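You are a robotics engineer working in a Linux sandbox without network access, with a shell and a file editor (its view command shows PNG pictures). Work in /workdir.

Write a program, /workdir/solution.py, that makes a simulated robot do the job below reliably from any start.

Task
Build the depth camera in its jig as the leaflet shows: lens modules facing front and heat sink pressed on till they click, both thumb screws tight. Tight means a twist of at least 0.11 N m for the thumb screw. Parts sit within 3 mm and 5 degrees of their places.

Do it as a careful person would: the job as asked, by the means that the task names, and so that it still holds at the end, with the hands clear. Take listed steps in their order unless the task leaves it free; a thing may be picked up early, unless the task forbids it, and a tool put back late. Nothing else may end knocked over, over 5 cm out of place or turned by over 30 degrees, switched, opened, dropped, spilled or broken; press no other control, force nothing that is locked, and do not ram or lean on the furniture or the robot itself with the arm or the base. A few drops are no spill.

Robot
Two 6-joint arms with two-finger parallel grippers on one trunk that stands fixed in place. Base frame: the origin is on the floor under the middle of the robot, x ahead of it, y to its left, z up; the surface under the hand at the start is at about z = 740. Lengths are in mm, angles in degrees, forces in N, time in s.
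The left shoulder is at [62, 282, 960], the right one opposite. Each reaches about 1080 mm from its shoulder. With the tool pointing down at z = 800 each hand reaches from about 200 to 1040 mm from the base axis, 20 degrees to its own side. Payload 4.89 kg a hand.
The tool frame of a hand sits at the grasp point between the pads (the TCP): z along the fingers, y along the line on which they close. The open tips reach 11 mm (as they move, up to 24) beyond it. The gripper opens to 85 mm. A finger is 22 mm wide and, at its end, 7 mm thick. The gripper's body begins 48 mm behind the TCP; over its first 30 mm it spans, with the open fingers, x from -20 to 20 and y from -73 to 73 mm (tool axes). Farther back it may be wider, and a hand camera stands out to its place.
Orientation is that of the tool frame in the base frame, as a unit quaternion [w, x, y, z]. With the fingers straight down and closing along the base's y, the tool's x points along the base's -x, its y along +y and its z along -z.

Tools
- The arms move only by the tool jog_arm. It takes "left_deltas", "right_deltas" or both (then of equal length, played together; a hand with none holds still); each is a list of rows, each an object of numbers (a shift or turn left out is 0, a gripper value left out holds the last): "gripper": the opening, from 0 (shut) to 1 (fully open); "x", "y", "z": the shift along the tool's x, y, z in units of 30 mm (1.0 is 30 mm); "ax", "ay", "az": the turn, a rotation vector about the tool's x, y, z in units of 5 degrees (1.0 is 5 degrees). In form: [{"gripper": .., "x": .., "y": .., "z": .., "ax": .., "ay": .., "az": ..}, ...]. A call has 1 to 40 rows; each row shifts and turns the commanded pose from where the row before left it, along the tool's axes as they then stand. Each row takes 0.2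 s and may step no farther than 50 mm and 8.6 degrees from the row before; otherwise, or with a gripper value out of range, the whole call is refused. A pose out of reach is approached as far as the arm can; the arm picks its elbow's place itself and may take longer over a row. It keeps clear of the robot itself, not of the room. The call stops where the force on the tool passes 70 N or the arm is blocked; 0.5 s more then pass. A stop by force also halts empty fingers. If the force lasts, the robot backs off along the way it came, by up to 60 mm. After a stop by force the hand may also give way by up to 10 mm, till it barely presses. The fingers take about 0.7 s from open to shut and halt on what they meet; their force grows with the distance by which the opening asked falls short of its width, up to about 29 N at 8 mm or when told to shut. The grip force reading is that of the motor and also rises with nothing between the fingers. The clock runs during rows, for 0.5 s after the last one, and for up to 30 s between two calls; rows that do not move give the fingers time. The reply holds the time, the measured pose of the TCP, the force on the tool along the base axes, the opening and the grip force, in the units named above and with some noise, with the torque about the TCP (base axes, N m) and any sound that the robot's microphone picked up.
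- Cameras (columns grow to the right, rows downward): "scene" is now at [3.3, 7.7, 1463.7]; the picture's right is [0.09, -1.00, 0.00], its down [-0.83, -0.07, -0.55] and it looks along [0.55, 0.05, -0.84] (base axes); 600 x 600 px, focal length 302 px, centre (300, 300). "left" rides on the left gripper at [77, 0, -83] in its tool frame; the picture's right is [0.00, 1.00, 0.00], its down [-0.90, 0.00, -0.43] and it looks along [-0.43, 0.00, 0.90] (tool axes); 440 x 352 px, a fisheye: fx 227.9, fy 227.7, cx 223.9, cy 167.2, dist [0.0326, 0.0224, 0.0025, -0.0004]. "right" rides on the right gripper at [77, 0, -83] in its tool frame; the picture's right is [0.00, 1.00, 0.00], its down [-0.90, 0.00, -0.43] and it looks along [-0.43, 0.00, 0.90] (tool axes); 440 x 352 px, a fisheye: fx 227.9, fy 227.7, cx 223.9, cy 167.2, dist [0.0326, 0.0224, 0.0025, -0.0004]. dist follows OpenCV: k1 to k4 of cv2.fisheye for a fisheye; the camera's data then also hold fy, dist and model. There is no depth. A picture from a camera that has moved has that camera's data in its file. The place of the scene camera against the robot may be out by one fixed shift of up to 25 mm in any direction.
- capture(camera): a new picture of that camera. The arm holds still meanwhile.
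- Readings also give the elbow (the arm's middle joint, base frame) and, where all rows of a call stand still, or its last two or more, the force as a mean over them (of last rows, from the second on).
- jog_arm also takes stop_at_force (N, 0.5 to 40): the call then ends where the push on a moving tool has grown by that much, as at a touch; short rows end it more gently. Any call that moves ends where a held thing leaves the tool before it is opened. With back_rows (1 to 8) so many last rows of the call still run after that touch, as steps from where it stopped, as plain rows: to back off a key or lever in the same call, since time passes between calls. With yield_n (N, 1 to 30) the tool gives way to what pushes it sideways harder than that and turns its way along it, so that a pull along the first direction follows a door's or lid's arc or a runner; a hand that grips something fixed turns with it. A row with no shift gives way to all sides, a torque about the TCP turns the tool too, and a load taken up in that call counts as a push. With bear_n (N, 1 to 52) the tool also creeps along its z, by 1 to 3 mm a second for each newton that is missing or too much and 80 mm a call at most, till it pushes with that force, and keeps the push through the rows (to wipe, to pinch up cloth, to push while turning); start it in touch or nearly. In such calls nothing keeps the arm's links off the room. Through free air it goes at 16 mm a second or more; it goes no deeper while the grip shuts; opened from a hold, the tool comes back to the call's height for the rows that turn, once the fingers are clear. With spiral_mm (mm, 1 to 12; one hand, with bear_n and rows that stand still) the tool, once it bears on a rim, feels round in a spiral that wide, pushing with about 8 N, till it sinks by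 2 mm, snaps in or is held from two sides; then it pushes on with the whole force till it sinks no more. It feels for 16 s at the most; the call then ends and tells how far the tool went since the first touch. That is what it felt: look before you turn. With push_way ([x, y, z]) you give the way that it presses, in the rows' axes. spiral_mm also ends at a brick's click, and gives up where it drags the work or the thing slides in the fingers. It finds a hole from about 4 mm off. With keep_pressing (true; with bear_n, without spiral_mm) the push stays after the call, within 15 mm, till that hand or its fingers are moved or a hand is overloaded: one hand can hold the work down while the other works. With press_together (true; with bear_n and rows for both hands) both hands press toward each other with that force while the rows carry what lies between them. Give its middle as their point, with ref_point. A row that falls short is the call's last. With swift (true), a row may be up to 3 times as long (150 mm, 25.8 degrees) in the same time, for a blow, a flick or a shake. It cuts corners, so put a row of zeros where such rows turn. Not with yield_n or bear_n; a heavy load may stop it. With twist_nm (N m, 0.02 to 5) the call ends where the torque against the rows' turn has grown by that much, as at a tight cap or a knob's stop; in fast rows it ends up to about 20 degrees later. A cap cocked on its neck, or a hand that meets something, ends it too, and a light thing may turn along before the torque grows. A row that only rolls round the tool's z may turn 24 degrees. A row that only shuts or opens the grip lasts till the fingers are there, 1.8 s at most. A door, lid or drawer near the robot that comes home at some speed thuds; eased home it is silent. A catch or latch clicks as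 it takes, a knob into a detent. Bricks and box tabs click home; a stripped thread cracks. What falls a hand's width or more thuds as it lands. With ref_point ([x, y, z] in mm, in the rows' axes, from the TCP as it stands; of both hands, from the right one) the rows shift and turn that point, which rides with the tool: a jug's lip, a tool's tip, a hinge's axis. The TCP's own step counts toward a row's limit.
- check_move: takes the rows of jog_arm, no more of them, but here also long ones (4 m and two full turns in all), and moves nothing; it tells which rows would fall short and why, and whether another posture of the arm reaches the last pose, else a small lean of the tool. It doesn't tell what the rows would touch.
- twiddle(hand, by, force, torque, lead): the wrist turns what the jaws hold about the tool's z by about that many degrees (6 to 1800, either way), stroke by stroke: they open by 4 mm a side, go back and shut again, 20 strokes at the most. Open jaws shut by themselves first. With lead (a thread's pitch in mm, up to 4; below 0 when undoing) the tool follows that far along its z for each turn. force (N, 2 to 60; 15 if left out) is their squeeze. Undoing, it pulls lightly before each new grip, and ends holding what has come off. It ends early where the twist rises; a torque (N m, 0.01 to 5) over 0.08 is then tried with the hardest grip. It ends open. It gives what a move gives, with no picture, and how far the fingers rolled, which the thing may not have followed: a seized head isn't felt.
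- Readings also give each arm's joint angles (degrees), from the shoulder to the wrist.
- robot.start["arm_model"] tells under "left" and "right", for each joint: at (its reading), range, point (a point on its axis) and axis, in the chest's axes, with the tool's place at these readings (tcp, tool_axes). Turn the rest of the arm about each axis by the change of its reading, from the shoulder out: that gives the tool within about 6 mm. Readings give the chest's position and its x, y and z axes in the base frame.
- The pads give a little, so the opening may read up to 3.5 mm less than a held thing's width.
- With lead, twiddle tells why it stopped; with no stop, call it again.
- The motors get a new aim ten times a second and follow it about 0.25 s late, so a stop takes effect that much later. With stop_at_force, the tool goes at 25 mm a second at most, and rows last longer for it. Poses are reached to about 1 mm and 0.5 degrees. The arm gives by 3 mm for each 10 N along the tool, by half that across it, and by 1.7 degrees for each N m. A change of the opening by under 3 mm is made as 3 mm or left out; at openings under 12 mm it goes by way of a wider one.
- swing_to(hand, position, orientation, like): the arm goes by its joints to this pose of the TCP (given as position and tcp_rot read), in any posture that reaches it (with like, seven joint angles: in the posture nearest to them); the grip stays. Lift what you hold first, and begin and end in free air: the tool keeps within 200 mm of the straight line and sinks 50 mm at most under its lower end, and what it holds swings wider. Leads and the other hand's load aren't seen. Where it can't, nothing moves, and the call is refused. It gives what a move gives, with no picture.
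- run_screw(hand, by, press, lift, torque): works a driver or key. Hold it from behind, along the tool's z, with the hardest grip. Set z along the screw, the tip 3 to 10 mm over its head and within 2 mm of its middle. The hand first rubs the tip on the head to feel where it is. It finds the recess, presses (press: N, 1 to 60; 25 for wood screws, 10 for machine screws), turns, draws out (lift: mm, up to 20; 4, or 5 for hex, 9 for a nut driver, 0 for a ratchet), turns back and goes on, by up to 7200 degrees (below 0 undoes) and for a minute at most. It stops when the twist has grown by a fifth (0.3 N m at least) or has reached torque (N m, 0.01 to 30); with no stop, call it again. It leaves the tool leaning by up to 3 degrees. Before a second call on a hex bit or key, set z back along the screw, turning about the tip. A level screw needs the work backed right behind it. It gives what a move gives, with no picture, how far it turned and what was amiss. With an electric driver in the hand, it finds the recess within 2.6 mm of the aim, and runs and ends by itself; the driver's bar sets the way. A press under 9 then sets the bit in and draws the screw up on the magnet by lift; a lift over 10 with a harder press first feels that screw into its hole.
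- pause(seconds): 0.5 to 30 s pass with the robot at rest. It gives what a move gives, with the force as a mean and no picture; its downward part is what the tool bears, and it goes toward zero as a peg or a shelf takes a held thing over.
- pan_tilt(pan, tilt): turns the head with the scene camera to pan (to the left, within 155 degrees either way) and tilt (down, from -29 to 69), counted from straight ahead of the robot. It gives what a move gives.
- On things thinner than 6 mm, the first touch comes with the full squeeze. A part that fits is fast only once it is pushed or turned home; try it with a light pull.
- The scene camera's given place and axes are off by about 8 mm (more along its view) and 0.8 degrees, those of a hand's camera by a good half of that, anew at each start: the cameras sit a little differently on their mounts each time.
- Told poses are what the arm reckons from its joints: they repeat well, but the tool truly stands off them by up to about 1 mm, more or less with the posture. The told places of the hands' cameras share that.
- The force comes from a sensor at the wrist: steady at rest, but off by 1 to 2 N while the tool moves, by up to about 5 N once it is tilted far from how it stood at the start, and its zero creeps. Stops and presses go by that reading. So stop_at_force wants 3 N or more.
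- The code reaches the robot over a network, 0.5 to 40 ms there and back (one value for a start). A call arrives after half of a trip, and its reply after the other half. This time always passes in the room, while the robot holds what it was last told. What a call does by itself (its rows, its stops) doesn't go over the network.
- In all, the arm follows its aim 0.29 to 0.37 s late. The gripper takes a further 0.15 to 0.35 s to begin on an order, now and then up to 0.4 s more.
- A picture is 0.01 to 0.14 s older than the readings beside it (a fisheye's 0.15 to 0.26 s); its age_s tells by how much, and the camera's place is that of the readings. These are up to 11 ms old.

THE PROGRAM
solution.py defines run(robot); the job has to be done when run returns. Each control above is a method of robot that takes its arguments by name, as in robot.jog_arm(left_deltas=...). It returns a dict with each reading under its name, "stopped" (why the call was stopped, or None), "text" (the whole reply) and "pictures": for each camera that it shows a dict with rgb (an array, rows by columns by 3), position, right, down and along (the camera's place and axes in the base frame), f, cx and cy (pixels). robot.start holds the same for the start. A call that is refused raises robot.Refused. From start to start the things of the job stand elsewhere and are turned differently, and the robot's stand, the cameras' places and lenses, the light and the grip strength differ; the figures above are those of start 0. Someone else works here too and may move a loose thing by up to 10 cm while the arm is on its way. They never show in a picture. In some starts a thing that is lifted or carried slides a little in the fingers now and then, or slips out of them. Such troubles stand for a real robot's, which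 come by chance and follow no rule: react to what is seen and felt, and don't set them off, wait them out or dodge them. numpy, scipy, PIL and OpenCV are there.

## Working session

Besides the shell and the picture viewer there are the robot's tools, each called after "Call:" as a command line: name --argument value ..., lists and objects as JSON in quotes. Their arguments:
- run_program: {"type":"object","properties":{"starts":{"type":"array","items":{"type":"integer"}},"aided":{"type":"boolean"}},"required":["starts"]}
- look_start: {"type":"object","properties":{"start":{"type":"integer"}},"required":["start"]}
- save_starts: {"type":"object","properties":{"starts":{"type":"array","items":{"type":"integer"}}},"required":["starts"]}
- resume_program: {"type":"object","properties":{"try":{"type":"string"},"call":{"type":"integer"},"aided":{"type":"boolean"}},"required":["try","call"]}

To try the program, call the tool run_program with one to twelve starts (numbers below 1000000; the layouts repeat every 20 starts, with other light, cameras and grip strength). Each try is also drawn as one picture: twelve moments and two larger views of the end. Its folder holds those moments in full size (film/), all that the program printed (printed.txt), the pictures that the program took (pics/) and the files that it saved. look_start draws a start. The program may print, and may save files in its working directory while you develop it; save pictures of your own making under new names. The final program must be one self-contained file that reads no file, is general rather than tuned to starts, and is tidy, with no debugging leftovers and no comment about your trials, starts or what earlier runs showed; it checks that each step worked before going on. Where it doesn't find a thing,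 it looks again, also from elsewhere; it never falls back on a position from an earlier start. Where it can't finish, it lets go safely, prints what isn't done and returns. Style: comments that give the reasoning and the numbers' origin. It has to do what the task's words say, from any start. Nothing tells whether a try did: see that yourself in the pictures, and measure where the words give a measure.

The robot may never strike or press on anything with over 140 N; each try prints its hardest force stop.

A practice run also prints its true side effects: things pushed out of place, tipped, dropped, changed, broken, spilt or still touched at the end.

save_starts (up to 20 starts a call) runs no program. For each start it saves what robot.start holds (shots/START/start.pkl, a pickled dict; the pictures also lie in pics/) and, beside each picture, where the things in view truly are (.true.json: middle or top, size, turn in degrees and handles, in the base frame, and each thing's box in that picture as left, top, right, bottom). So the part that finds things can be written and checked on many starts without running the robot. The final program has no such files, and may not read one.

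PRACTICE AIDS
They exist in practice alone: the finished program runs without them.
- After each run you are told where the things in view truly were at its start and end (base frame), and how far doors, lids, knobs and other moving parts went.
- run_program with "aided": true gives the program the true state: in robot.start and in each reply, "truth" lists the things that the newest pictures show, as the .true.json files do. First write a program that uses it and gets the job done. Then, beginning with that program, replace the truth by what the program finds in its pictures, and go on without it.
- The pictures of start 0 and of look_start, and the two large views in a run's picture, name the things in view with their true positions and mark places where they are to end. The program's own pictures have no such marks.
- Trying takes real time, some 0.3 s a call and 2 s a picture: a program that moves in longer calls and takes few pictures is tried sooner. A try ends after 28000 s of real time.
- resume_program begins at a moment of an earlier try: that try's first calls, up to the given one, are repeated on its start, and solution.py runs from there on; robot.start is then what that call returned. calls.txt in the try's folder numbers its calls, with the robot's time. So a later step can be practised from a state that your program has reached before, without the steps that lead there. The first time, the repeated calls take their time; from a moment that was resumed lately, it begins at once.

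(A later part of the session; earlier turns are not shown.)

```bash
cd /workdir && cat dev/dbg.py dev/data.py dev/k.py dev/tl.py dev/t3.py dev/t2.py dev/t1.py dev/c1.py dev/c5.py dev/c7.py
```

```text
# ---- dev only
import json as _json, time as _time
_LOG=open('calls.jsonl','w') if not globals().get('OFFLINE') else None
_call=Arm.call
def _logged(self,control,**a):
    import sys
    t=_time.time(); r=_call(self,control,**a)
    f=sys._getframe(1); names=[]
    while f and len(names)<7: names.append(f.f_code.co_name); f=f.f_back
    d={k:v for k,v in r.items() if k not in('pictures',)}
    d.update(control=control,side=self.side,stack=names,aim=self.aim.round(4).tolist(),mount=self.mount_error.round(5).tolist(),gap=self.gap,real=_time.time()-t,
             args={k:(len(v) if k.endswith('deltas') else v) for k,v in a.items()},tag=getattr(self,'tag',None))
    _LOG.write(_json.dumps(d,default=lambda o:np.asarray(o).tolist())+'\n'); _LOG.flush()
    for line in r['text'].split('\n'):
        if not line.startswith(('clock','left_','right_','chest','head pan','left joints','right joints')) and line.strip() and line!='taken': print('   >>',r.get('clock'),line[:300])
    return r
if _LOG: Arm.call=_logged
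def fmt(T): return '%s %s'%(np.round(T[:3,3],2).tolist(),np.round(rotvec(T),2).tolist())

class Resumed:
    def __init__(s,robot):
        s.r=robot; st=dict(robot.start)
        if len(st.get('pictures',{}))<3:
            st=dict(robot.pause(seconds=.5)); st['pictures']={}; tr={}
            for c in('scene','left','right'):
                r=robot.capture(camera=c); st['pictures'][c]=r['pictures'][c]
                for t in r.get('truth',[]): tr[t['name'],str(t.get('centre'))]=t
            st['truth']=list(tr.values())
            st['arm_model']={h:{'point':[[60,y,0]]} for h,y in(('left',420),('right',-420))}
        s.start=st
    def __getattr__(s,n): return getattr(s.r,n)
import sys,glob,json,os,pickle,time
sys.path.insert(0,'/workdir/dev')
from logs import *
OFFLINE=True
for _f in sorted(glob.glob('/workdir/src/*.py')): exec(compile(open(_f).read(),_f,'exec'))
def fmt(T): return '%s %s'%(np.round(T[:3,3],2).tolist(),np.round(rotvec(T),2).tolist())
def tile(ims,cols):
    H=max(i.shape[0] for i in ims);W=max(i.shape[1] for i in ims)
    M=np.zeros((H*((len(ims)+cols-1)//cols),W*cols,3),np.uint8)
    for k,i in enumerate(ims): M[k//cols*H:k//cols*H+i.shape[0],k%cols*W:k%cols*W+i.shape[1]]=i
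    return M
class FakeArm:
    def __init__(s,side): s.side=side; s.gap=85; s.mount_error=np.eye(4); s.sign=1 if side=='left' else -1
def rundir(s): return [d for d in glob.glob(f'/workdir/runs/0*_start{s}') if d.split('/')[-1][:3] in('009','010','011')][0]
def load(run,mounts=True,logged=False):
    s=None
    if isinstance(run,int): s=run; run=rundir(run)
    arms={k:FakeArm(k) for k in('left','right')}; V=[]
    for c,f in caps(run):
        p=json.load(open(f[:-4]+'.json')); p['rgb']=cv2.imread(f)[...,::-1].copy(); a=arms[c['side']]; a.gap=c['gap']
        if logged: a.mount_error=np.array(c['mount'])
        v=View(p,a); v.tag=c['tag'] or ''; v.truth=c.get('truth',[]); v.name=f.split('/')[-1][:-4]; v.stack=c['stack']; v.file=f; V.append(v)
    if mounts and s is not None and os.path.exists('/workdir/dev/mounts.pkl'):
        M=pickle.load(open('/workdir/dev/mounts.pkl','rb'))
        for k in arms: arms[k].mount_error,arms[k].case=M[s,k]
    for a in arms.values():
        B=[bench_colour(v.rgb) for v in V if v.arm is a][:5] if s is None else [bench_colour(v.rgb) for v in V if v.arm is a and v.tag in('first','calib')]
        if B: a.white=np.median(B,0)
    return arms,V
def true(V,name):
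    return [t for v in V for t in v.truth if t['name']==name]
def overlay(v,shape,T,sc=4,pad=8,reach=1.5,others=(),size=None,dots=True):
    m=Matches(v,shape,T,reach,others); q=v.project(apply(T,m.points))
    if not len(q): return np.zeros((10,10,3),np.uint8)
    lo=np.maximum(q.min(0).astype(int)-pad,0); hi=q.max(0).astype(int)+pad
    if size: sc=size/max(hi-lo)
    im=cv2.resize((255*(v.rgb[lo[1]:hi[1],lo[0]:hi[0],::-1]/255.)**.7).astype(np.uint8),None,fx=sc,fy=sc,interpolation=cv2.INTER_CUBIC)
    if dots:
        for p,ww in zip(q,m.agreement()): cv2.circle(im,tuple(((p-lo+.5)*sc*16-8).astype(int)),14,(0,255,0) if ww>.3 else (0,0,255),-1,cv2.LINE_AA,4)
    return im[::-1,::-1].copy()
def label(im,t):
    im=np.ascontiguousarray(im); cv2.putText(im,str(t),(2,12),0,.45,(0,0,0),3); cv2.putText(im,str(t),(2,12),0,.45,(0,255,255),1); return im
def crop(v,P,mm,size=220):
    P=np.array(P,float); c=v.project(P[None])[0]; r=mm*228/np.linalg.norm(v.pose[:3,3]-P)
    s=size/(2*r); M=np.array([[-s,0,size/2+s*c[0]],[0,-s,size/2+s*c[1]]])
    return (255*(cv2.warpAffine(v.rgb[...,::-1],M,(size,size),flags=cv2.INTER_CUBIC)/255.)**.8).astype(np.uint8)
X,Y=np.eye(3)[:2]
def about(c,T): return shift(*c)@T@shift(*-np.array(c))
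KINDS={}
KINDS['board']=dict(shape=board_shape(),paint='green',size=80,ups=[UP],tilt=15,twins=[],true='circuit board',arm='left')
for c in('red','yellow','blue'): KINDS[c]=dict(shape=lens_shape(c),paint=c,size=18,ups=[UP,UP,UP,-Y],tilt=25,twins=[about((0,0,10.5),turn(y=a)) for a in(90,180,270)],true='lens module',arm='left')
KINDS['sink']=dict(shape=sink_shape(),paint='fins',size=36,ups=[UP,UP,Y],tilt=15,twins=[],true='heat sink',arm='left')
KINDS['plate']=dict(shape=plate_shape(),paint='teal',size=94,ups=[UP,Y],tilt=10,twins=[],true='face plate',arm='right')
KINDS['cover']=dict(shape=cover_shape(),paint='beige',size=100,ups=[UP],tilt=10,twins=[turn(z=180)],true='camera cover',arm='right')
KINDS['screw']=dict(shape=screw_shape(),paint='black',size=18,ups=[UP,-UP,X,X],tilt=25,twins=[about((0,0,6.85),turn(x=180))],true='thumb screw',arm='right')
def centre(sh): return (sh.hull.min(0)+sh.hull.max(0))/2
def truths(V,name):
    d={}
    for v in V:
        for t in v.truth:
            if t['name']==name: d.setdefault(tuple(t['centre']),t)
    return list(d.values())


SH=dict(board=board_shape(),lens=lens_shape(),sink=sink_shape(),plate=plate_shape(),cover=cover_shape(),screw=screw_shape())
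def looking(arm,P,bearing,lean,d,off=(0,0)):
    T=hand_down((0,0,0),bearing,lean); C=T@MOUNT
    T[:3,3]=np.array(P)-C[:3,3]-C[:3,:3]@[off[0],off[1],d]; return T
def st(arm,tag,case=None):
    print(tag,'z %.2f aimz %.2f'%(arm.pose[2,3],arm.aim[2,3]),'dxy',np.round(arm.pose[:2,3]-arm.aim[:2,3],2),'F',arm.force,'gap',arm.gap,arm.state[arm.side+'_finger_force'])
def calib(arm,case):
    vs=[]
    for b,l,d in((0,0,210),(75*arm.sign*-1,-20,175),(75*arm.sign,20,185),(0,-25,175)):
        arm.move(looking(arm,case[:3,3]+[0,0,18],b,l,d,(0,-15))); vs.append(arm.look())
    case,sc=calibrate(arm,vs,case); print('calib',fmt(case),sc,fmt(arm.mount_error))
    for v in vs: print(fmt(inv(case)@fit(CASE,case,[v],[3]*6)[0]))
    return case
def locate(arm,sh,T,bearing,d=170):
    vs=[]
    for l in(-22,12):
        arm.move(looking(arm,T[:3,3],bearing,l,d,(0,-10))); vs.append(arm.look())
    T,sc=fit(sh,T,vs,[5,5,5,8,8,5],(6,4,3,2,1.5,1.2)); print('located',fmt(T),sc); return T
def pick(arm,sh,T,G,w,big):
    goal=T@G
    arm.move(shift(z=45)@goal,gap=w+16)
    v=arm.look(); T2,sc=fit(sh,T,[v],[1,1,.3,.3,.3,1]); print('hover',fmt(inv(T)@T2),sc); T=T2; goal=T@G
    arm.move(goal,step=15); st(arm,'down')
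    arm.grip(0); st(arm,'gripped')
    H=inv(arm.pose)@T
    arm.move(shift(z=70)@goal,step=20); st(arm,'lifted')
    return H
def inhand(arm,sh,H,v,big):
    T,sc=fit(sh,v.tool@H,[v],[2,2,2 if big else .3,1,2,2],about=v.tool@shift(z=20))
    H2=inv(v.tool)@T; print('inhand',fmt(H2),'change',fmt(inv(H)@H2),sc); return H2
def lower(arm,goal,n=8,top=6,dz=1.2):
    arm.move(shift(z=top)@goal,step=10); st(arm,'above'); f0=arm.force
    for i in range(n):
        arm.play([shift(z=-dz)@arm.aim]*3); print('  h %.2f'%(arm.pose[2,3]-goal[2,3]),end=' '); st(arm,'')
        if abs(arm.force[2]-f0[2])>lower.limit: break
def run(robot):
    state=dict(robot.start); L,R=Arm(robot,'left',state),Arm(robot,'right',state)
    truth={}
    for t in robot.start['truth']: truth[t['name'],str(t.get('centre'))]=t
    tr=list(truth.values())
    C=np.array([t for t in tr if t['name']=='camera case'][0]['centre'],float)
    def shot(arm,T,tag,gap=None):
        s=arm.move(T,gap=gap); arm.tag=tag
        if s: print('STOP',tag,s)
        arm.look(); arm.tag=None
    def over(x,y): return looking(L,(x,y,1060),0,15,0)
    R.move(hand_down((420,-480,1000)))
    shot(L,over(600,30),'first')
    for arm in (L,R):
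        k=arm.sign
        for b,l,z,g in ((90*k*-1,0,880,85),(0,0,880,85),(0,-25,850,20),(90*k,0,880,85)):
            T=hand_down(C*[1,1,0]+[0,0,z]+level(b)*(15 if l==0 else 0),b,l)
            shot(arm,T,'calib',g)
        shot(arm,over(C[0]-90,C[1]+k*140),'survey',85)
        shot(arm,over(C[0]-40,C[1]+k*330),'survey')
        names=('circuit board','lens module','heat sink') if k>0 else ('face plate','camera cover','thumb screw')
        order=1
        for t in [t for t in tr if t['name'] in names]:
            P=np.array(t['centre'],float); big=t['name'] in('circuit board','camera cover')
            for b,l in ((-45,-15),(0,12),(45,-15))[::order]:
                T=looking(arm,P,b,l,185 if big else 170,(0,-15)); T[2,3]=max(T[2,3],815)
                shot(arm,T,'close:%s:%s'%(t['name'],t['centre']))
            order=-order
            if t['tilt']>17 and robot.start['clock']==0 and (t['name']=='lens module' or t['tilt']>100):
                for b in (-80,-25,25,80)[::order]:
                    T=looking(arm,P,b,-32,135,(0,-15)); T[2,3]=max(T[2,3],800)
                    arm.move(shift(z=40)@arm.aim,shift(z=40)@T)
                    shot(arm,T,'low:%s:%s'%(t['name'],t['centre']))
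                arm.move(shift(z=50)@arm.aim); order=-order
        arm.move(shift(z=80)@arm.aim,hand_down((420,480*k,1000)))
def run(robot):
    robot=Resumed(robot)
    state=dict(robot.start); L,R=Arm(robot,'left',state),Arm(robot,'right',state)
    L.move(hand_down((420,480,1000)))
    case=calib(R,shift(595,-70,750)@turn(z=-90))
    def best(T,G):
        return G@turn(z=180) if R.split(T@G)[1]**2>R.split(T@G@turn(z=180))[1]**2 else G
    # plate
    sh=SH['plate']; T=locate(R,sh,shift(463,-279,745)@turn(z=-82),8,170)
    G=best(T,shift(0,0,31.2-6.5+tip_reach(4))@FINGERS_DOWN)
    H=pick(R,sh,T,G,4,False); H=inhand(R,sh,H,R.look(),False)
    R.move(shift(z=70)@case@PLATE_IN_CASE@inv(H),shift(z=42)@case@PLATE_IN_CASE@inv(H)); v=R.look()
    H=inhand(R,sh,H,v,False)
    c2,sc=fit(CASE,case,[v],[1,1,.5,.1,.1,.3],others=[(sh,v.tool@H)]); print('case',fmt(inv(case)@c2),sc)
    lower.limit=6; lower(R,c2@PLATE_IN_CASE@inv(H),n=14,top=33,dz=2.7)
    R.play([shift(z=1.5)@R.aim]*2); R.grip(14); R.move(shift(z=60)@R.aim,step=15)
    R.move(R.aim,gap=85)
    T=locate(R,sh,case@PLATE_IN_CASE,0,170); print('plate in case',fmt(inv(case)@T))
    # cover
    sh=SH['cover']; R.move(shift(z=40)@R.aim)
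    T=locate(R,sh,shift(641.8,-247.75,750.7)@turn(-.54,5,7),60,190)
    G=best(T,shift(0,-2,2.5+tip_reach(15))@turn(z=90)@FINGERS_DOWN)
    H=pick(R,sh,T,G,15,True); H=inhand(R,sh,H,R.look(),True)
    R.move(shift(z=60)@case@COVER_IN_CASE@inv(H))
    # look at the cover's underside with the other hand
    L.move(looking(L,case[:3,3]+[0,0,85],-90,-60,260)); L.look(); L.move(hand_down((420,480,1000)))
    R.move(shift(z=30)@case@COVER_IN_CASE@inv(H)); v=R.look()
    H=inhand(R,sh,H,v,True)
    c2,sc=fit(CASE,case,[v],[1,1,.5,.1,.1,.3],others=[(sh,v.tool@H)]); print('case',fmt(inv(case)@c2),sc)
    lower.limit=8; lower(R,c2@COVER_IN_CASE@inv(H),n=10,top=8,dz=1.5)
    R.play([shift(z=3)@R.aim]*2); R.grip(26); R.move(shift(z=60)@R.aim,step=15); R.move(R.aim,gap=85)
    cov=locate(R,sh,case@COVER_IN_CASE,0,180); print('cover in case',fmt(inv(case)@cov))
    # first screw
    sh=SH['screw']; R.move(shift(z=40)@R.aim)
    T=locate(R,sh,shift(552,-373,761),0,160); T=shift(*T[:3,3])
    G=shift(z=3+tip_reach(18))@FINGERS_DOWN
    H=pick(R,sh,T,G,18,False); H=inhand(R,sh,H,R.look(),False)
    seat=shift(*apply(cov,(*POSTS[1],0)))
    R.move(shift(z=70)@seat@inv(H),shift(z=30)@seat@inv(H)); v=R.look(); H=inhand(R,sh,H,v,False)
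    c2,sc=fit(SH['cover'],cov,[v],[1,1,.3,.1,.1,.3],others=[(sh,v.tool@H)]); print('cover',fmt(inv(cov)@c2),sc)
    seat=shift(*apply(c2,(*POSTS[1],0)))
    goal=hand_down(seat[:3,3]-(FINGERS_DOWN@H)[:3,3])
    lower.limit=5; lower(R,goal,n=10,top=12,dz=1.5)
    for i in range(3):
        r=R.call('twiddle',hand='right',by=720,force=15,torque=.16,lead=.8); R.aim=R.pose; st(R,'twiddled'); print('h',R.pose[2,3]-goal[2,3], r['stopped'],{k:v for k,v in r.items() if not k.startswith(('left','chest','text','truth'))})
        R.look()


SH=dict(board=board_shape(),lens=lens_shape(),sink=sink_shape(),plate=plate_shape(),cover=cover_shape(),screw=screw_shape())
def looking(arm,P,bearing,lean,d,off=(0,0)):
    T=hand_down((0,0,0),bearing,lean); C=T@arm.told_mount
    T[:3,3]=np.array(P)-C[:3,3]-C[:3,:3]@[off[0],off[1],d]; return T
def st(arm,tag,case=None):
    print(tag,'z %.2f aimz %.2f'%(arm.pose[2,3],arm.aim[2,3]),'dxy',np.round(arm.pose[:2,3]-arm.aim[:2,3],2),'F',arm.force,'gap',arm.gap,arm.state[arm.side+'_finger_force'])
def calib(arm,case):
    vs=[]
    for b,l,d in((0,0,210),(75*arm.sign*-1,22,175),(75*arm.sign,-15,185),(0,25,175)):
        arm.move(looking(arm,case[:3,3]+[0,0,18],b,l,d,(0,-15))); vs.append(arm.look())
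        print(fmt(inv(arm.pose)@vs[-1].told))
    case,sc=calibrate(arm,vs,case); print('calib',fmt(case),sc,fmt(arm.mount_error))
    for v in vs: print(fmt(inv(case)@fit(CASE,case,[v],[3]*6)[0]))
    return case
def locate(arm,sh,T,bearing,d=170):
    vs=[]
    for l in(25,-10):
        arm.move(looking(arm,T[:3,3],bearing,l,d,(0,-10))); vs.append(arm.look())
    T,sc=fit(sh,T,vs,[5,5,5,8,8,5],(6,4,3,2,1.5,1.2)); print('located',fmt(T),sc); return T
def pick(arm,sh,T,G,w,big):
    goal=T@G
    arm.move(shift(z=45)@goal,gap=w+16)
    v=arm.look(); T2,sc=fit(sh,T,[v],[1,1,.3,.3,.3,1]); print('hover',fmt(inv(T)@T2),sc); T=T2; goal=T@G
    arm.move(goal,step=15); st(arm,'down')
    arm.grip(0); st(arm,'gripped')
    H=inv(arm.pose)@T
    arm.move(shift(z=70)@goal,step=20); st(arm,'lifted')
    return H
def inhand(arm,sh,H,v,big):
    T,sc=fit(sh,v.tool@H,[v],[2,2,2 if big else .3,1,2,2],about=v.tool@shift(z=20))
    H2=inv(v.tool)@T; print('inhand',fmt(H2),'change',fmt(inv(H)@H2),sc); return H2
def lower(arm,goal,n=8,top=6,dz=1.2):
    arm.move(shift(z=top)@goal,step=10); st(arm,'above'); f0=arm.force
    for i in range(n):
        arm.play([shift(z=-dz)@arm.aim]*3); print('  h %.2f'%(arm.pose[2,3]-goal[2,3]),end=' '); st(arm,'')
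        if abs(arm.force[2]-f0[2])>lower.limit: break
def run(robot):
    state=dict(robot.start); L,R=Arm(robot,'left',state),Arm(robot,'right',state)
    tr=robot.start['truth']
    def TT(n,z0,i=0,dy=0):
        t=sorted([t for t in tr if t['name']==n],key=lambda t:t['centre'][1])[i]
        return shift(t['centre'][0],t['centre'][1],t['foot_top_z'][0]+z0)@turn(z=t['yaw'])@shift(y=dy)
    R.move(hand_down((420,-480,1000)))
    case=calib(L,TT('camera case',0))
    # finger tips on the bench
    p=case[:3,3]+[-130,0,0]
    L.move(hand_down((p[0],p[1],800)),gap=20); lower.limit=6; lower(L,hand_down((p[0],p[1],740+tip_reach(20))),top=4)
    L.move(hand_down((p[0],p[1],880)),gap=85)
    T=TT('circuit board',0); T=locate(L,SH['board'],T,28)
    G=shift(0,4,CAN_TOP-10+tip_reach(12))@FINGERS_DOWN
    if L.split(T@G)[1]**2>L.split(T@G@turn(z=180))[1]**2: G=G@turn(z=180)
    H=pick(L,SH['board'],T,G,12,True)
    H=inhand(L,SH['board'],H,L.look(),True)
    L.move(shift(z=45)@case@BOARD_IN_CASE@inv(H)); v=L.look()
    H=inhand(L,SH['board'],H,v,True)
    c2,sc=fit(CASE,case,[v],[1,1,.5,.1,.1,.3],others=[(SH['board'],v.tool@H)]); print('case',fmt(inv(case)@c2),sc)
    L.move(shift(z=15)@c2@BOARD_IN_CASE@inv(H),step=15)
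    lower(L,c2@BOARD_IN_CASE@inv(H),n=16,top=10)
    L.grip(20); L.move(shift(z=60)@L.aim,step=15)
    B=locate(L,SH['board'],case@BOARD_IN_CASE,0,175); print('board in case',fmt(inv(case)@B))
    for i,(name,flip) in enumerate((('red',0),('blue',0),('yellow',0),('heat sink',0))):
        lens=i<3; sh=SH['lens' if lens else 'sink']
        T=TT('lens module',0,i,3) if lens else TT('heat sink',0)
        G=shift(0,-2.8,6+tip_reach(22))@FINGERS_DOWN if lens else shift(0,0,7+tip_reach(36))@turn(z=90)@FINGERS_DOWN
        if L.split(T@G)[1]**2>L.split(T@G@turn(z=180))[1]**2: G=G@turn(z=180)
        L.move(shift(z=30)@L.aim,gap=85)
        T=locate(L,sh,T,heading(-(T@G)[:3,0]),160)
        H=pick(L,sh,T,G,22 if lens else 36,False)
        H=inhand(L,sh,H,L.look(),False)
        seat=shift(*SOCKETS[name],BOARD_TOP)
        L.move(shift(z=70)@B@seat@inv(H),shift(z=30)@B@seat@inv(H)); v=L.look()
        H=inhand(L,sh,H,v,False)
        B2,sc=fit(SH['board'],B,[v],[1,1,.3,.1,.1,.5],others=[(sh,v.tool@H),(CASE,case)]); print('board',fmt(inv(B)@B2),sc)
        lower.limit=22; lower(L,B2@seat@inv(H),n=14,top=5)
        L.play([shift(z=5)@L.aim]*3); st(L,'eased')
        L.grip(L.gap+5); L.move(shift(z=60)@L.aim,step=15)
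    L.move(looking(L,B[:3,3],0,0,175),gap=85); L.look()
exec(open('/workdir/dev/data.py').read())
M={}
for s in range(20):
    arms,V=load(s,False); C=true(V,'camera case')[0]['centre']; C=shift(C[0],C[1],750)@turn(z=-90)
    T,sc=find_case(V[0],spots('beige',100,V[:1])[:3]); case=shift(T[0,3],T[1,3],750)@turn(z=heading(T[:3,0]))
    for k,a in arms.items():
        vs=[v for v in V if v.tag=='calib' and v.arm is a]
        t=time.time(); case,sc=calibrate(a,vs,case); M[s,k]=(a.mount_error,case)
        m=[Matches(v,v.hand,v.tool,2) for v in vs]
        print(s,k,fmt(inv(C)@case),'%.2f'%sc,fmt(a.mount_error),'pads %.2f'%np.concatenate([x.agreement() for x in m]).mean(),'%.1fs'%(time.time()-t))
pickle.dump(M,open('dev/mounts.pkl','wb'))
exec(open('/workdir/dev/data.py').read()); exec(open('/workdir/dev/k.py').read())
n=sys.argv[1]; PADS=pickle.load(open('dev/pads.pkl','rb')); PS={k:pad_shape(k) for k in('left','right')}; ims=[]; R={}
for s in range(20):
    arms,V=load(s); k=KINDS[n]; sh=k['shape']; c=centre(sh)
    tags=sorted({v.tag for v in V if v.tag.startswith('close:'+k['true'])})
    oth=[(PS[a],PADS[s,a]) for a in PS]+[(CASE,arms['left'].case)]
    for tag in tags:
        vs=[v for v in V if v.tag==tag]; P=np.array(eval(tag.split(':')[2]))
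        if k['true']=='lens module' and sample(vs[1].paints[n],vs[1].project(P[None]+[0,0,5])[None])[0,0,0]<0: continue
        tr=[t for t in truths(vs,k['true']) if np.linalg.norm(P-t['centre'])<3]
        t0=time.time(); poses,m=search(sh,P+[3,-2,0],vs,k['ups'],k['tilt'])
        T,sc=settle(sh,[T@tw for T in poses[:2] for tw in [np.eye(4)]+k['twins']],vs,oth); R[s,tag]=T
        t=tr[0] if tr else dict(yaw=0,tilt=-1)
        print(s,'d',np.round(apply(T,c)-P,1),'yaw %.1f'%wrap(heading(T[:3,0])-t['yaw']),'tilt %.1f/%s'%(angle(T[:3,2],UP),t['tilt']),'m',np.round(m[:2]),'paint',np.round([paint_share(sh,T,[v]) for v in vs],2),'views',np.round([agreement(sh,T,[v],oth) for v in vs],2),'%.1fs'%(time.time()-t0))
        ims.append(label(overlay(vs[0],sh,T,size=200),s))
cv2.imwrite('v/m.png',tile(ims,8)); pickle.dump(R,open(f'/tmp/R_{n}.pkl','wb'))
exec(open('/workdir/dev/data.py').read()); exec(open('/workdir/dev/k.py').read())
rows=[]
for s in range(20):
    arms,V=load(s); dz=arms['left'].case[2,3]-750
    for tag in sorted({v.tag for v in V if v.tag.startswith('close:lens')}):
        vs=[v for v in V if v.tag==tag]; P=np.array(eval(tag.split(':')[2]))
        tr=[t for t in truths(vs,'lens module') if np.linalg.norm(P-t['centre'])<3]
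        n=max(('red','yellow','blue'),key=lambda n:sample(vs[1].paints[n],vs[1].project(P[None]+[0,0,5])[None])[0,0,0]); k=KINDS[n]; sh=k['shape']
        T=search(sh,P,vs,k['ups'],k['tilt'])[0][0]
        Ts=[T@tw for tw in [np.eye(4)]+k['twins']]; i=np.argmax([T[2,2] for T in Ts]); Ts=Ts[i:]+Ts[:i]
        out=[]
        for T in Ts:
            T,sc=fit(sh,T,vs,[3,3,3,6,6,6],(4,3,2,1.5,1.2),about=T@shift(*sh.centre)); T,sc=fit(sh,T,vs,[3,3,3,6,6,6],(2,1.5,1.2),about=T@shift(*sh.centre))
            out.append((sc,apply(T,sh.hull)[:,2].min()-dz-tr[0]['foot_top_z'][0],paint_share(sh,T,vs)))
        out=np.array(out); rows.append(out)
        if tr[0]['tilt']>2 or out[0,0]-out[1:,0].max()<.03: print(s,n,tr[0]['tilt'],np.round(out.T,2).tolist())
rows=np.array(rows); print(np.median(rows,0).T.round(2), (rows-rows[:,:1]).std(0).T.round(2), rows[:,0,1].std())
```

View /workdir/start0/pics/000_scene.png

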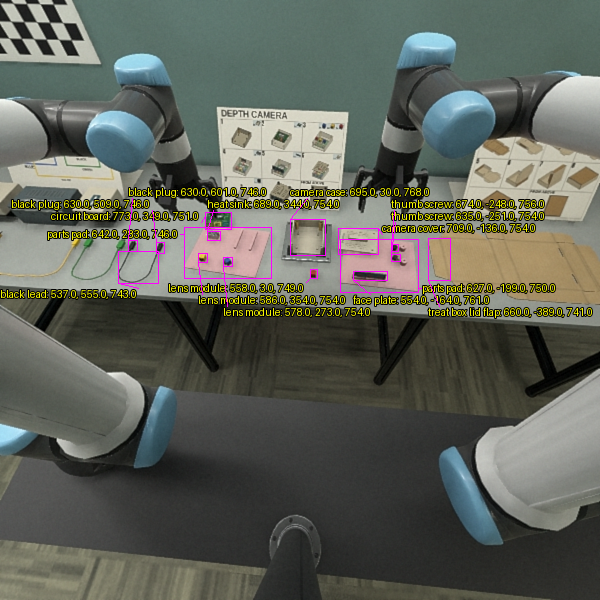

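```bash
cd /workdir && cat tl.py && python3 tl.py | head -80; ls runs | head -60; ls v | wc -l
```

```text
import json,sys
for s in range(20):
    seen={}
    for c in ('scene','left','right'):
        for t in json.load(open(f'shots/{s}/pics/000_{c}.true.json'))['things']:
            if 'size' in t: seen[(t['name'],tuple(t['centre']))]=t
    print('--',s)
    for k in sorted(seen):
        t=seen[k]
        if 'plug' in k[0]: continue
        print('  %-14s'%k[0],[int(v) for v in t['centre']],'y',int(t['yaw']),'t',t['tilt'],[int(v) for v in t['foot_top_z']], {a:b for a,b in t.items() if a not in('name','centre','yaw','tilt','foot_top_z','size','box')} or '')
-- 0
  camera case    [695, 30, 768] y -90 t 0 [750, 786] 
  camera cover   [709, -136, 754] y 173 t 3 [740, 768] 
  circuit board  [773, 349, 751] y -80 t 4 [740, 763] 
  face plate     [554, -164, 761] y -93 t 0 [745, 776] 
  heat sink      [689, 344, 754] y -96 t 0 [745, 763] 
  lens module    [558, 3, 749] y 88 t 0 [740, 759] 
  lens module    [578, 273, 754] y -133 t 0 [745, 764] 
  lens module    [586, 354, 754] y -96 t 0 [745, 764] 
  parts pad      [627, -199, 750] y -93 t 0 [740, 761] 
  parts pad      [642, 283, 746] y -96 t 0 [740, 753] 
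  thumb screw    [635, -251, 754] y -33 t 90 [741, 766] 
  thumb screw    [674, -248, 756] y 145 t 0 [745, 768] 
-- 1
  camera case    [645, 30, 768] y -90 t 0 [750, 786] 
  camera cover   [487, -32, 753] y 123 t 3 [739, 767] 
  circuit board  [617, 172, 755] y -169 t 9 [740, 769] 
  face plate     [523, -206, 761] y -89 t 0 [745, 776] 
  heat sink      [636, 357, 754] y -81 t 0 [745, 763] 
  lens module    [534, 340, 754] y -81 t 0 [745, 764] 
  lens module    [545, 276, 754] y -81 t 0 [745, 764] 
  lens module    [551, 162, 754] y 10 t 0 [745, 764] 
  parts pad      [598, -235, 750] y -89 t 0 [740, 761] 
  parts pad      [607, 286, 746] y -81 t 0 [740, 753] 
  thumb screw    [599, -310, 763] y 91 t 0 [752, 775] 
  thumb screw    [671, -332, 754] y 31 t 90 [743, 764] 
-- 2
  camera case    [695, -20, 768] y -90 t 0 [750, 786] 
  camera cover   [721, -201, 755] y -80 t 0 [745, 765] 
  camera leaflet [950, -86, 873] y -83 t 0 [740, 1005] 
  circuit board  [642, 176, 761] y 53 t 0 [753, 769] 
  face plate     [586, -233, 761] y -96 t 0 [745, 776] 
  heat sink      [659, 268, 754] y -98 t 0 [745, 763] 
  lens module    [540, 153, 754] y -98 t 0 [745, 764] 
  lens module    [549, 217, 754] y -98 t 0 [745, 764] 
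  lens module    [573, 298, 754] y -2 t 0 [745, 764] 
  parts pad      [611, 209, 746] y -98 t 0 [740, 753] 
  parts pad      [658, -271, 750] y -96 t 0 [740, 761] 
  thumb screw    [661, -344, 763] y 38 t 1 [752, 775] 
  thumb screw    [729, -332, 756] y -98 t 0 [745, 768] 
-- 3
  camera case    [545, -20, 768] y -90 t 0 [750, 786] 
  camera cover   [510, -225, 755] y -52 t 0 [745, 765] 
  camera leaflet [811, -59, 873] y -91 t 0 [740, 1005] 
  circuit board  [594, 150, 760] y -171 t 13 [740, 780] 
  face plate     [415, -259, 761] y -88 t 0 [745, 776] 
  heat sink      [560, 269, 754] y 99 t 0 [745, 763] 
  lens module    [433, 139, 754] y 130 t 0 [745, 764] 
  lens module    [462, 243, 754] y -107 t 0 [745, 764] 
  lens module    [481, 305, 754] y -107 t 0 [745, 764] 
  parts pad      [491, -286, 750] y -88 t 0 [740, 761] 
  parts pad      [522, 225, 746] y -107 t 0 [740, 753] 
  thumb screw    [494, -361, 763] y 92 t 0 [752, 775] 
  thumb screw    [541, -340, 756] y -92 t 0 [745, 768] 
-- 4
  camera case    [695, 30, 768] y -90 t 0 [750, 786] 
  camera cover   [721, -138, 755] y -80 t 0 [745, 765] 
  circuit board  [750, 469, 751] y -114 t 3 [740, 761] 
  face plate     [604, -177, 761] y -96 t 0 [745, 776] 
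  heat sink      [733, 375, 754] y -154 t 0 [745, 763] 
  lens module    [601, 288, 754] y -81 t 0 [745, 764] 
  lens module    [605, 324, 754] y -97 t 0 [745, 764] 
  lens module    [612, 388, 754] y -97 t 0 [745, 764] 
  parts pad      [667, 316, 746] y -97 t 0 [740, 753] 
  parts pad      [675, -214, 750] y -96 t 0 [740, 761] 
  thumb screw    [667, -289, 763] y 84 t 0 [752, 775] 
  thumb screw    [731, -346, 754] y 63 t 161 [739, 768] 
-- 5
  camera case    [545, 80, 768] y -90 t 0 [750, 786] 
  camera cover   [535, -94, 754] y 170 t 3 [740, 768] 
  camera leaflet [789, 163, 873] y -97 t 0 [740, 1005] 
  circuit board  [414, 105, 753] y -153 t 6 [740, 767] 
  face plate     [395, -147, 761] y -89 t 0 [745, 776] 
  heat sink      [551, 405, 754] y -108 t 0 [745, 763] 
  lens module    [393, 252, 749] y 1 t 90 [740, 758] 
  lens module    [428, 393, 754] y -4 t 0 [745, 764] 
  lens module    [453, 437, 754] y -108 t 0 [745, 764] 
  parts pad      [470, -176, 750] y -89 t 0 [740, 761] 
  parts pad      [492, 356, 746] y -108 t 0 [740, 753] 
  thumb screw    [492, -208, 756] y -165 t 180 [745, 768] 
002_start1
003_start3
004_start19
005_start19
006_start19
007_start19
008_start19
009_start12
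009_start13
009_start4
009_start5
010_start0
010_start1
010_start2
010_start3
010_start6
010_start7
010_start8
010_start9
011_start10
011_start11
011_start14
011_start15
011_start16
011_start17
011_start18
011_start19
24
```

```bash
cd /workdir && python3 tl.py | grep -v "parts pad\|leaflet\|camera case\|face plate" | sed -n '53,400p' | cut -c1-70 | awk '/^--/{printf "\n%s", $0; next}{gsub(/ +/," "); printf " |%s", $0}' ; ls -la v; cat dev/logs.py; ls runs/008_start19 runs/008_start19/pics | head -40
```

```text
 | thumb screw [492, -208, 756] y -165 t 180 [745, 768]  | thumb screw [532, -250, 763] y 91 t 0 [752, 775] 
-- 6 | camera cover [606, -52, 754] y -19 t 3 [740, 769]  | circuit board [459, 175, 753] y -63 t 5 [740, 766]  | heat sink [623, 446, 754] y -95 t 0 [745, 763]  | lens module [510, 325, 754] y -95 t 0 [745, 764]  | lens module [515, 390, 754] y -95 t 0 [745, 764]  | lens module [521, 455, 754] y -95 t 0 [745, 764]  | thumb screw [517, -192, 763] y 85 t 0 [752, 775]  | thumb screw [576, -197, 763] y 85 t 0 [752, 775] 
-- 7 | camera cover [724, -159, 755] y -93 t 0 [745, 765]  | circuit board [521, 80, 748] y -52 t 0 [740, 756]  | heat sink [616, 408, 754] y -52 t 0 [745, 763]  | lens module [535, 344, 754] y -52 t 0 [745, 764]  | lens module [576, 293, 754] y -52 t 0 [745, 764]  | lens module [616, 242, 754] y -52 t 0 [745, 764]  | thumb screw [711, -256, 756] y 10 t 0 [745, 768]  | thumb screw [750, -266, 763] y 87 t 0 [752, 775] 
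-- 8 | camera cover [639, -59, 755] y 166 t 0 [745, 765]  | circuit board [720, 304, 755] y -26 t 10 [740, 771]  | heat sink [659, 482, 754] y -92 t 0 [745, 763]  | lens module [555, 420, 754] y -92 t 0 [745, 764]  | lens module [557, 485, 754] y -92 t 0 [745, 764]  | lens module [564, 217, 752] y -2 t 19 [740, 765]  | thumb screw [583, -196, 763] y 102 t 0 [752, 775]  | thumb screw [642, -184, 763] y 102 t 0 [752, 775] 
-- 9 | camera cover [701, -187, 755] y 153 t 0 [745, 765]  | circuit board [708, 425, 751] y 89 t 4 [740, 762]  | heat sink [699, 344, 754] y -87 t 0 [745, 763]  | lens module [597, 339, 754] y -87 t 0 [745, 764]  | lens module [600, 274, 754] y -87 t 0 [745, 764]  | lens module [607, 129, 749] y 175 t 0 [740, 759]  | thumb screw [640, -275, 754] y -33 t 90 [741, 766]  | thumb screw [683, -299, 763] y 86 t 0 [752, 775] 
-- 10 | camera cover [747, -242, 755] y 10 t 0 [745, 765]  | circuit board [557, 337, 751] y -68 t 5 [740, 763]  | heat sink [716, 319, 754] y -70 t 0 [745, 763]  | lens module [631, 286, 754] y -103 t 0 [745, 764]  | lens module [653, 209, 754] y 139 t 0 [745, 764]  | lens module [657, 164, 754] y -156 t 0 [745, 764]  | thumb screw [678, -362, 763] y 91 t 0 [752, 775]  | thumb screw [738, -361, 763] y 91 t 0 [752, 775] 
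-- 11 | camera cover [688, -126, 754] y 83 t 3 [739, 768]  | circuit board [762, 361, 751] y 170 t 4 [740, 762]  | heat sink [673, 373, 754] y -96 t 0 [745, 763]  | lens module [563, 148, 749] y -94 t 0 [740, 759]  | lens module [564, 318, 754] y -96 t 0 [745, 764]  | lens module [571, 383, 754] y -96 t 0 [745, 764]  | thumb screw [588, -288, 763] y 82 t 0 [752, 775]  | thumb screw [630, -289, 756] y -155 t 0 [745, 768] 
-- 12 | camera cover [688, -207, 755] y 121 t 0 [745, 765]  | circuit board [773, 144, 756] y 138 t 12 [740, 773]  | heat sink [767, 317, 754] y -108 t 0 [745, 763]  | lens module [610, 168, 750] y -22 t 38 [736, 764]  | lens module [649, 287, 754] y -108 t 0 [745, 764]  | lens module [679, 332, 754] y -152 t 0 [745, 764]  | thumb screw [668, -372, 749] y -174 t 90 [737, 761]  | thumb screw [695, -309, 763] y 94 t 0 [752, 775] 
-- 13 | camera cover [908, -418, 750] y -34 t 0 [740, 760]  | circuit board [565, -59, 748] y -157 t 0 [740, 756]  | heat sink [704, 235, 754] y -103 t 0 [745, 763]  | lens module [553, 94, 754] y 80 t 0 [745, 764]  | lens module [589, 195, 754] y -103 t 0 [745, 764]  | lens module [603, 258, 754] y -103 t 0 [745, 764]  | thumb screw [637, -386, 763] y 79 t 0 [752, 775]  | thumb screw [672, -392, 754] y 78 t 90 [743, 764] 
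-- 14 | camera cover [483, -32, 753] y 56 t 3 [739, 767]  | circuit board [698, 243, 759] y 70 t 11 [740, 778]  | heat sink [616, 374, 754] y -72 t 0 [745, 763]  | lens module [512, 358, 754] y -92 t 0 [745, 764]  | lens module [538, 280, 754] y -72 t 0 [745, 764]  | lens module [559, 218, 754] y -72 t 0 [745, 764]  | thumb screw [654, -345, 756] y 172 t 0 [745, 768]  | thumb screw [724, -334, 756] y 100 t 0 [745, 768] 
-- 15 | camera cover [652, -199, 755] y 110 t 0 [745, 765]  | circuit board [580, 34, 748] y -55 t 0 [740, 756]  | heat sink [706, 329, 754] y -177 t 0 [745, 763]  | lens module [608, 166, 754] y -46 t 0 [745, 764]  | lens module [616, 330, 754] y 5 t 0 [745, 764]  | lens module [617, 252, 754] y -91 t 0 [745, 764]  | thumb screw [696, -333, 763] y 115 t 0 [752, 775]  | thumb screw [765, -320, 756] y 172 t 0 [745, 768] 
-- 16 | camera cover [679, -116, 755] y 145 t 0 [745, 765]  | circuit board [724, 233, 758] y 90 t 15 [740, 777]  | heat sink [653, 365, 754] y 87 t 0 [745, 763]  | lens module [559, 366, 754] y -88 t 0 [745, 764]  | lens module [561, 176, 752] y -111 t 21 [740, 764]  | lens module [562, 301, 754] y -88 t 0 [745, 764]  | thumb screw [601, -217, 763] y -71 t 1 [752, 775]  | thumb screw [649, -228, 763] y 84 t 0 [752, 775] 
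-- 17 | camera cover [449, 29, 752] y -169 t 3 [740, 765]  | circuit board [422, 183, 751] y 156 t 4 [740, 761]  | heat sink [582, 388, 754] y -93 t 0 [745, 763]  | lens module [474, 285, 754] y -129 t 0 [745, 764]  | lens module [476, 329, 754] y -93 t 0 [745, 764]  | lens module [480, 393, 754] y -93 t 0 [745, 764]  | thumb screw [570, -210, 763] y 92 t 0 [752, 775]  | thumb screw [630, -208, 763] y 92 t 0 [752, 775] 
-- 18 | camera cover [609, -110, 755] y 129 t 0 [745, 765]  | circuit board [694, 407, 751] y -28 t 3 [740, 762]  | heat sink [603, 394, 754] y -86 t 0 [745, 763]  | lens module [474, 106, 749] y 21 t 0 [740, 759]  | lens module [500, 387, 754] y -86 t 0 [745, 764]  | lens module [505, 322, 754] y -86 t 0 [745, 764]  | thumb screw [609, -264, 756] y 67 t 0 [745, 768]  | thumb screw [670, -255, 756] y -71 t 0 [745, 768] 
-- 19 | camera cover [642, -247, 754] y 7 t 5 [740, 769]  | circuit board [522, 133, 761] y 118 t 0 [753, 769]  | heat sink [544, 242, 754] y -91 t 0 [745, 763]  | lens module [439, 113, 754] y -91 t 0 [745, 764]  | lens module [440, 178, 754] y -91 t 0 [745, 764]  | lens module [441, 243, 754] y -91 t 0 [745, 764]  | thumb screw [552, -373, 763] y 98 t 0 [752, 775]  | thumb screw [637, -365, 754] y 96 t 90 [743, 764] total 7076
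drwxr-xr-x  2 agent agent    4096 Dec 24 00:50 .
drwxr-xr-x 10 agent agent    4096 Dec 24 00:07 ..
-rw-r--r--  1 agent agent  754550 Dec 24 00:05 a.png
-rw-r--r--  1 agent agent  826975 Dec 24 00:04 b.png
-rw-r--r--  1 agent agent 1257882 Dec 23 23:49 c.png
-rw-r--r--  1 agent agent 1042299 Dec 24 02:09 m.png
-rw-r--r--  1 agent agent  157984 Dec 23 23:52 s0.png
-rw-r--r--  1 agent agent  168109 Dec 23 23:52 s1.png
-rw-r--r--  1 agent agent  166722 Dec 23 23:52 s10.png
-rw-r--r--  1 agent agent  155866 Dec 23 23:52 s11.png
-rw-r--r--  1 agent agent  157126 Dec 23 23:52 s12.png
-rw-r--r--  1 agent agent  183568 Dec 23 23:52 s13.png
-rw-r--r--  1 agent agent  158393 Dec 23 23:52 s14.png
-rw-r--r--  1 agent agent  187730 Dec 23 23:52 s15.png
-rw-r--r--  1 agent agent  168381 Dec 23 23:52 s16.png
-rw-r--r--  1 agent agent  146792 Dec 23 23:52 s17.png
-rw-r--r--  1 agent agent  167754 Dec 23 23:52 s18.png
-rw-r--r--  1 agent agent  187198 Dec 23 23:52 s19.png
-rw-r--r--  1 agent agent  156269 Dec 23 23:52 s2.png
-rw-r--r--  1 agent agent  147077 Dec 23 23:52 s3.png
-rw-r--r--  1 agent agent  166852 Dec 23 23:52 s4.png
-rw-r--r--  1 agent agent  174305 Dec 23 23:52 s5.png
-rw-r--r--  1 agent agent  177543 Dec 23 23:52 s6.png
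-rw-r--r--  1 agent agent  169741 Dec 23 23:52 s7.png
-rw-r--r--  1 agent agent  155423 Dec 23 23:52 s8.png
-rw-r--r--  1 agent agent  157294 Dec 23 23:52 s9.png
import json,glob,sys,numpy as np,cv2
def calls(run): return [json.loads(l) for l in open(run+'/calls.jsonl')]
def caps(run):
    C=[c for c in calls(run) if c['control']=='capture']
    F=[f for f in sorted(glob.glob(run+'/pics/*.png'),key=lambda f:int(f.split('/')[-1].split('_')[0])) if not f.split('/')[-1].startswith('000_')]
    return list(zip(C,F[len(F)-len(C):]))
runs/008_start19:
calls.jsonl
calls.txt
film
film.png
pics
printed.txt
solution.py

runs/008_start19/pics:
205_scene.json
205_scene.png
206_left.json
206_left.png
207_right.json
207_right.png
210_right.json
210_right.png
212_right.json
212_right.png
215_right.json
215_right.png
217_right.json
217_right.png
219_right.json
219_right.png
221_right.json
221_right.png
223_right.json
223_right.png
228_right.json
228_right.png
230_right.json
230_right.png
240_right.json
240_right.png
242_right.json
242_right.png
245_right.json
245_right.png
```

```bash
cd /workdir && cat runs/008_start19/printed.txt | cut -c1-260 | head -120; cat runs/008_start19/calls.txt | tail -5 | cut -c1-200
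```

```text
calib [595.27, -69.8, 749.42] [0.05, -0.19, -89.75] 0.8140551885560318 [-0.47, -1.96, 2.58] [-0.24, 0.67, -0.58]
[0.07, 0.05, 0.16] [-0.05, 0.11, 0.04]
[0.16, -0.01, 0.03] [-0.08, -0.14, 0.01]
[-0.06, 0.04, -0.36] [0.07, 0.09, -0.0]
[-0.05, -0.17, 0.22] [-0.02, 0.0, 0.02]
located [461.35, -279.53, 744.75] [-3.87, 3.09, -82.02] 0.6528999083649637
hover [0.06, 0.17, -0.01] [0.15, 0.02, 0.0] 0.7647869584168995
down z 793.91 aimz 793.91 dxy [0. 0.] F [-0.73 -0.16 -1.09] gap 20.0 0.0
gripped z 794.01 aimz 793.91 dxy [0.1 0. ] F [-0.72 -0.22 -0.94] gap 4.0 25.9
lifted z 863.51 aimz 863.68 dxy [0.29 0.37] F [-1.08 -0.64 -0.86] gap 4.0 26.0
inhand [0.38, 0.38, 49.36] [0.36, -179.56, 2.1] change [-0.88, 0.01, 0.03] [1.58, 0.49, -0.54] 0.7466079398708494
inhand [0.92, 0.72, 49.37] [-1.1, -179.7, 1.36] change [-0.54, 0.34, -0.03] [-0.47, -0.12, 0.93] 0.8065558509512201
case [-0.01, 0.18, 0.22] [0.01, 0.01, 0.01] 0.8739859136924785
above z 836.11 aimz 835.86 dxy [ 0.2 -0.2] F [-0.55 -0.6  -0.78] gap 4.0 26.1
  h 31.65  z 834.51 aimz 833.16 dxy [ 0.5 -0.2] F [-1.21 -0.29  2.48] gap 4.0 26.0
  h 30.95  z 833.81 aimz 830.46 dxy [0.8 0.1] F [-0.32  1.03  8.45] gap 4.0 26.0
located [539.78, -69.78, 749.82] [-1.54, -0.71, -89.74] 0.549576169034032
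plate in case [-0.26, -55.49, 0.55] [-0.69, -1.35, 0.01]
located [641.73, -247.28, 750.59] [-0.57, 5.22, 7.11] 0.8482577665717016
hover [0.02, -0.43, 0.2] [0.14, -0.06, 0.15] 0.8703119026573017
down z 777.11 aimz 777.11 dxy [0. 0.] F [-0.97 -0.88 -0.52] gap 30.8 0.0
gripped z 777.31 aimz 777.11 dxy [0.1 0.1] F [-0.97 -0.53 -0.19] gap 16.0 30.3
lifted z 847.41 aimz 847.41 dxy [0. 0.] F [-0.66 -0.61 -1.42] gap 16.0 30.2
inhand [3.3, 0.5, 26.14] [127.82, 126.12, -0.54] change [-0.28, 0.46, 0.4] [-0.37, -0.43, 0.64] 0.5502165835823655
inhand [4.06, 0.28, 27.86] [-127.41, -126.44, 1.53] change [-0.22, 0.77, -1.73] [1.1, 0.2, -0.33] 0.3870525491373504
case [0.65, -0.35, -0.02] [0.03, 0.0, 0.1] 0.7498364296729653
above z 824.61 aimz 824.61 dxy [0. 0.] F [-0.39 -0.75 -0.71] gap 16.0 30.2
  h 6.98  z 823.31 aimz 823.11 dxy [ 0.2 -0.1] F [-0.43 -0.3  -0.82] gap 16.0 29.9
  h 6.48  z 822.81 aimz 821.61 dxy [0.4 0.1] F [-0.74 -0.31  1.64] gap 16.0 29.6
  h 5.78  z 822.11 aimz 820.11 dxy [0.4 0.4] F [-1.63 -0.73  3.8 ] gap 16.0 29.7
  h 4.88  z 821.21 aimz 818.61 dxy [0.5 0.4] F [-1.54 -0.35  5.2 ] gap 16.0 29.9
  h 4.78  z 821.11 aimz 817.11 dxy [0.5 0.5] F [-0.02 -1.25  9.08] gap 16.0 30.2
located [593.69, -70.12, 789.38] [0.12, -0.07, -89.53] 0.8024583971208351
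cover in case [0.38, -1.47, 39.96] [-0.04, 0.12, 0.22]
located [552.11, -372.63, 760.06] [1.53, -5.12, 0.0] 0.705906816835476
hover [-1.03, -0.34, -0.05] [0.0, -0.02, -0.0] 0.5913870377471341
down z 787.61 aimz 787.40 dxy [-0.05 -0.05] F [-0.68 -0.47  0.28] gap 34.5 0.1
gripped z 787.61 aimz 787.40 dxy [-0.05 -0.05] F [-0.93 -0.6   0.34] gap 17.6 29.8
lifted z 858.01 aimz 858.01 dxy [0. 0.] F [-1.32 -0.74 -0.6 ] gap 17.6 30.0
inhand [-0.89, 0.33, 27.62] [-0.72, 179.88, 0.35] change [0.77, 0.4, -0.02] [0.0, 0.02, 0.0] 0.3739592647884153
inhand [-1.41, 0.5, 27.63] [-0.72, 179.81, 0.4] change [0.52, 0.18, -0.02] [-0.03, -0.07, -0.0] 0.3499683623632407
cover [0.37, -0.18, 0.19] [-0.02, 0.03, 0.01] 0.8141088078728379
above z 829.61 aimz 829.61 dxy [0. 0.] F [-0.98 -0.11 -0.5 ] gap 17.6 30.3
  h 10.06  z 827.31 aimz 828.11 dxy [0.1 0.2] F [-0.74 -0.39 -0.34] gap 17.6 29.6
  h 9.06  z 826.31 aimz 826.61 dxy [0.3 0.1] F [-0.64 -0.61 -0.17] gap 17.6 29.9
  h 8.06  z 825.31 aimz 825.11 dxy [0. 0.] F [-0.72 -0.74 -0.29] gap 17.6 29.6
  h 5.86  z 823.11 aimz 823.61 dxy [0.1 0.1] F [-0.47 -0.84 -0.37] gap 17.6 29.9
  h 4.56  z 821.81 aimz 822.11 dxy [-0.2  0.1] F [-0.45 -0.71 -0.59] gap 17.6 29.7
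  h 4.16  z 821.41 aimz 820.61 dxy [0.  0.2] F [-1.36 -1.08  2.73] gap 17.6 30.3
  h 4.16  z 821.41 aimz 819.11 dxy [0.1 0.3] F [-1.47 -1.16  4.09] gap 17.6 30.2
  h 3.36  z 820.61 aimz 817.61 dxy [1.8 0.8] F [ 0.42 -0.07  6.47] gap 17.6 29.7
   >> 425.4 fingers rolled: 720.0
   >> 425.4 strokes: 6
twiddled z 819.71 aimz 819.71 dxy [0. 0.] F [-0.66 -0.66 -0.77] gap 26.4 0.1
h 2.4602312120396164 None {'stopped': None, 'clock': 425.4, 'right_position': [643.3, -110.2, 820.0], 'right_tcp_rot': [0.001, 0.001, 1.0, -0.003], 'right_ft_force': [-1.0, -0.5, -0.7], 'right_mean force': [-0.66, -0.66, -0.77], 'right_torque': [0.07, -0.15, -
   >> 476.8 fingers rolled: 720.0
   >> 476.8 strokes: 6
twiddled z 817.71 aimz 817.71 dxy [0. 0.] F [-1.44 -0.34 -0.55] gap 27.6 0.2
h 0.46023121203961637 None {'stopped': None, 'clock': 476.8, 'right_position': [643.4, -110.3, 818.0], 'right_tcp_rot': [0.005, 0.001, 1.0, -0.004], 'right_ft_force': [-1.7, -0.3, -0.6], 'right_mean force': [-1.44, -0.34, -0.55], 'right_torque': [0.05, -0.24, 
   >> 525.7 fingers rolled: 596.0
   >> 525.7 strokes: 6
   >> 525.7 stopped: the twist at the wrist rose to the torque asked for
twiddled z 817.21 aimz 817.21 dxy [0. 0.] F [-1.09 -0.22 -0.8 ] gap 26.4 0.0
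h -0.039768787960383634 the twist at the wrist rose to the torque asked for {'stopped': 'the twist at the wrist rose to the torque asked for', 'clock': 525.7, 'right_position': [643.0, -110.2, 817.5], 'right_tcp_rot': [0.007, 0.214, 0.977, -0.007], 'right_ft_f
261 425.4 s capture
262 476.8 s twiddle
263 476.8 s capture
264 525.7 s twiddle
265 525.7 s capture
```

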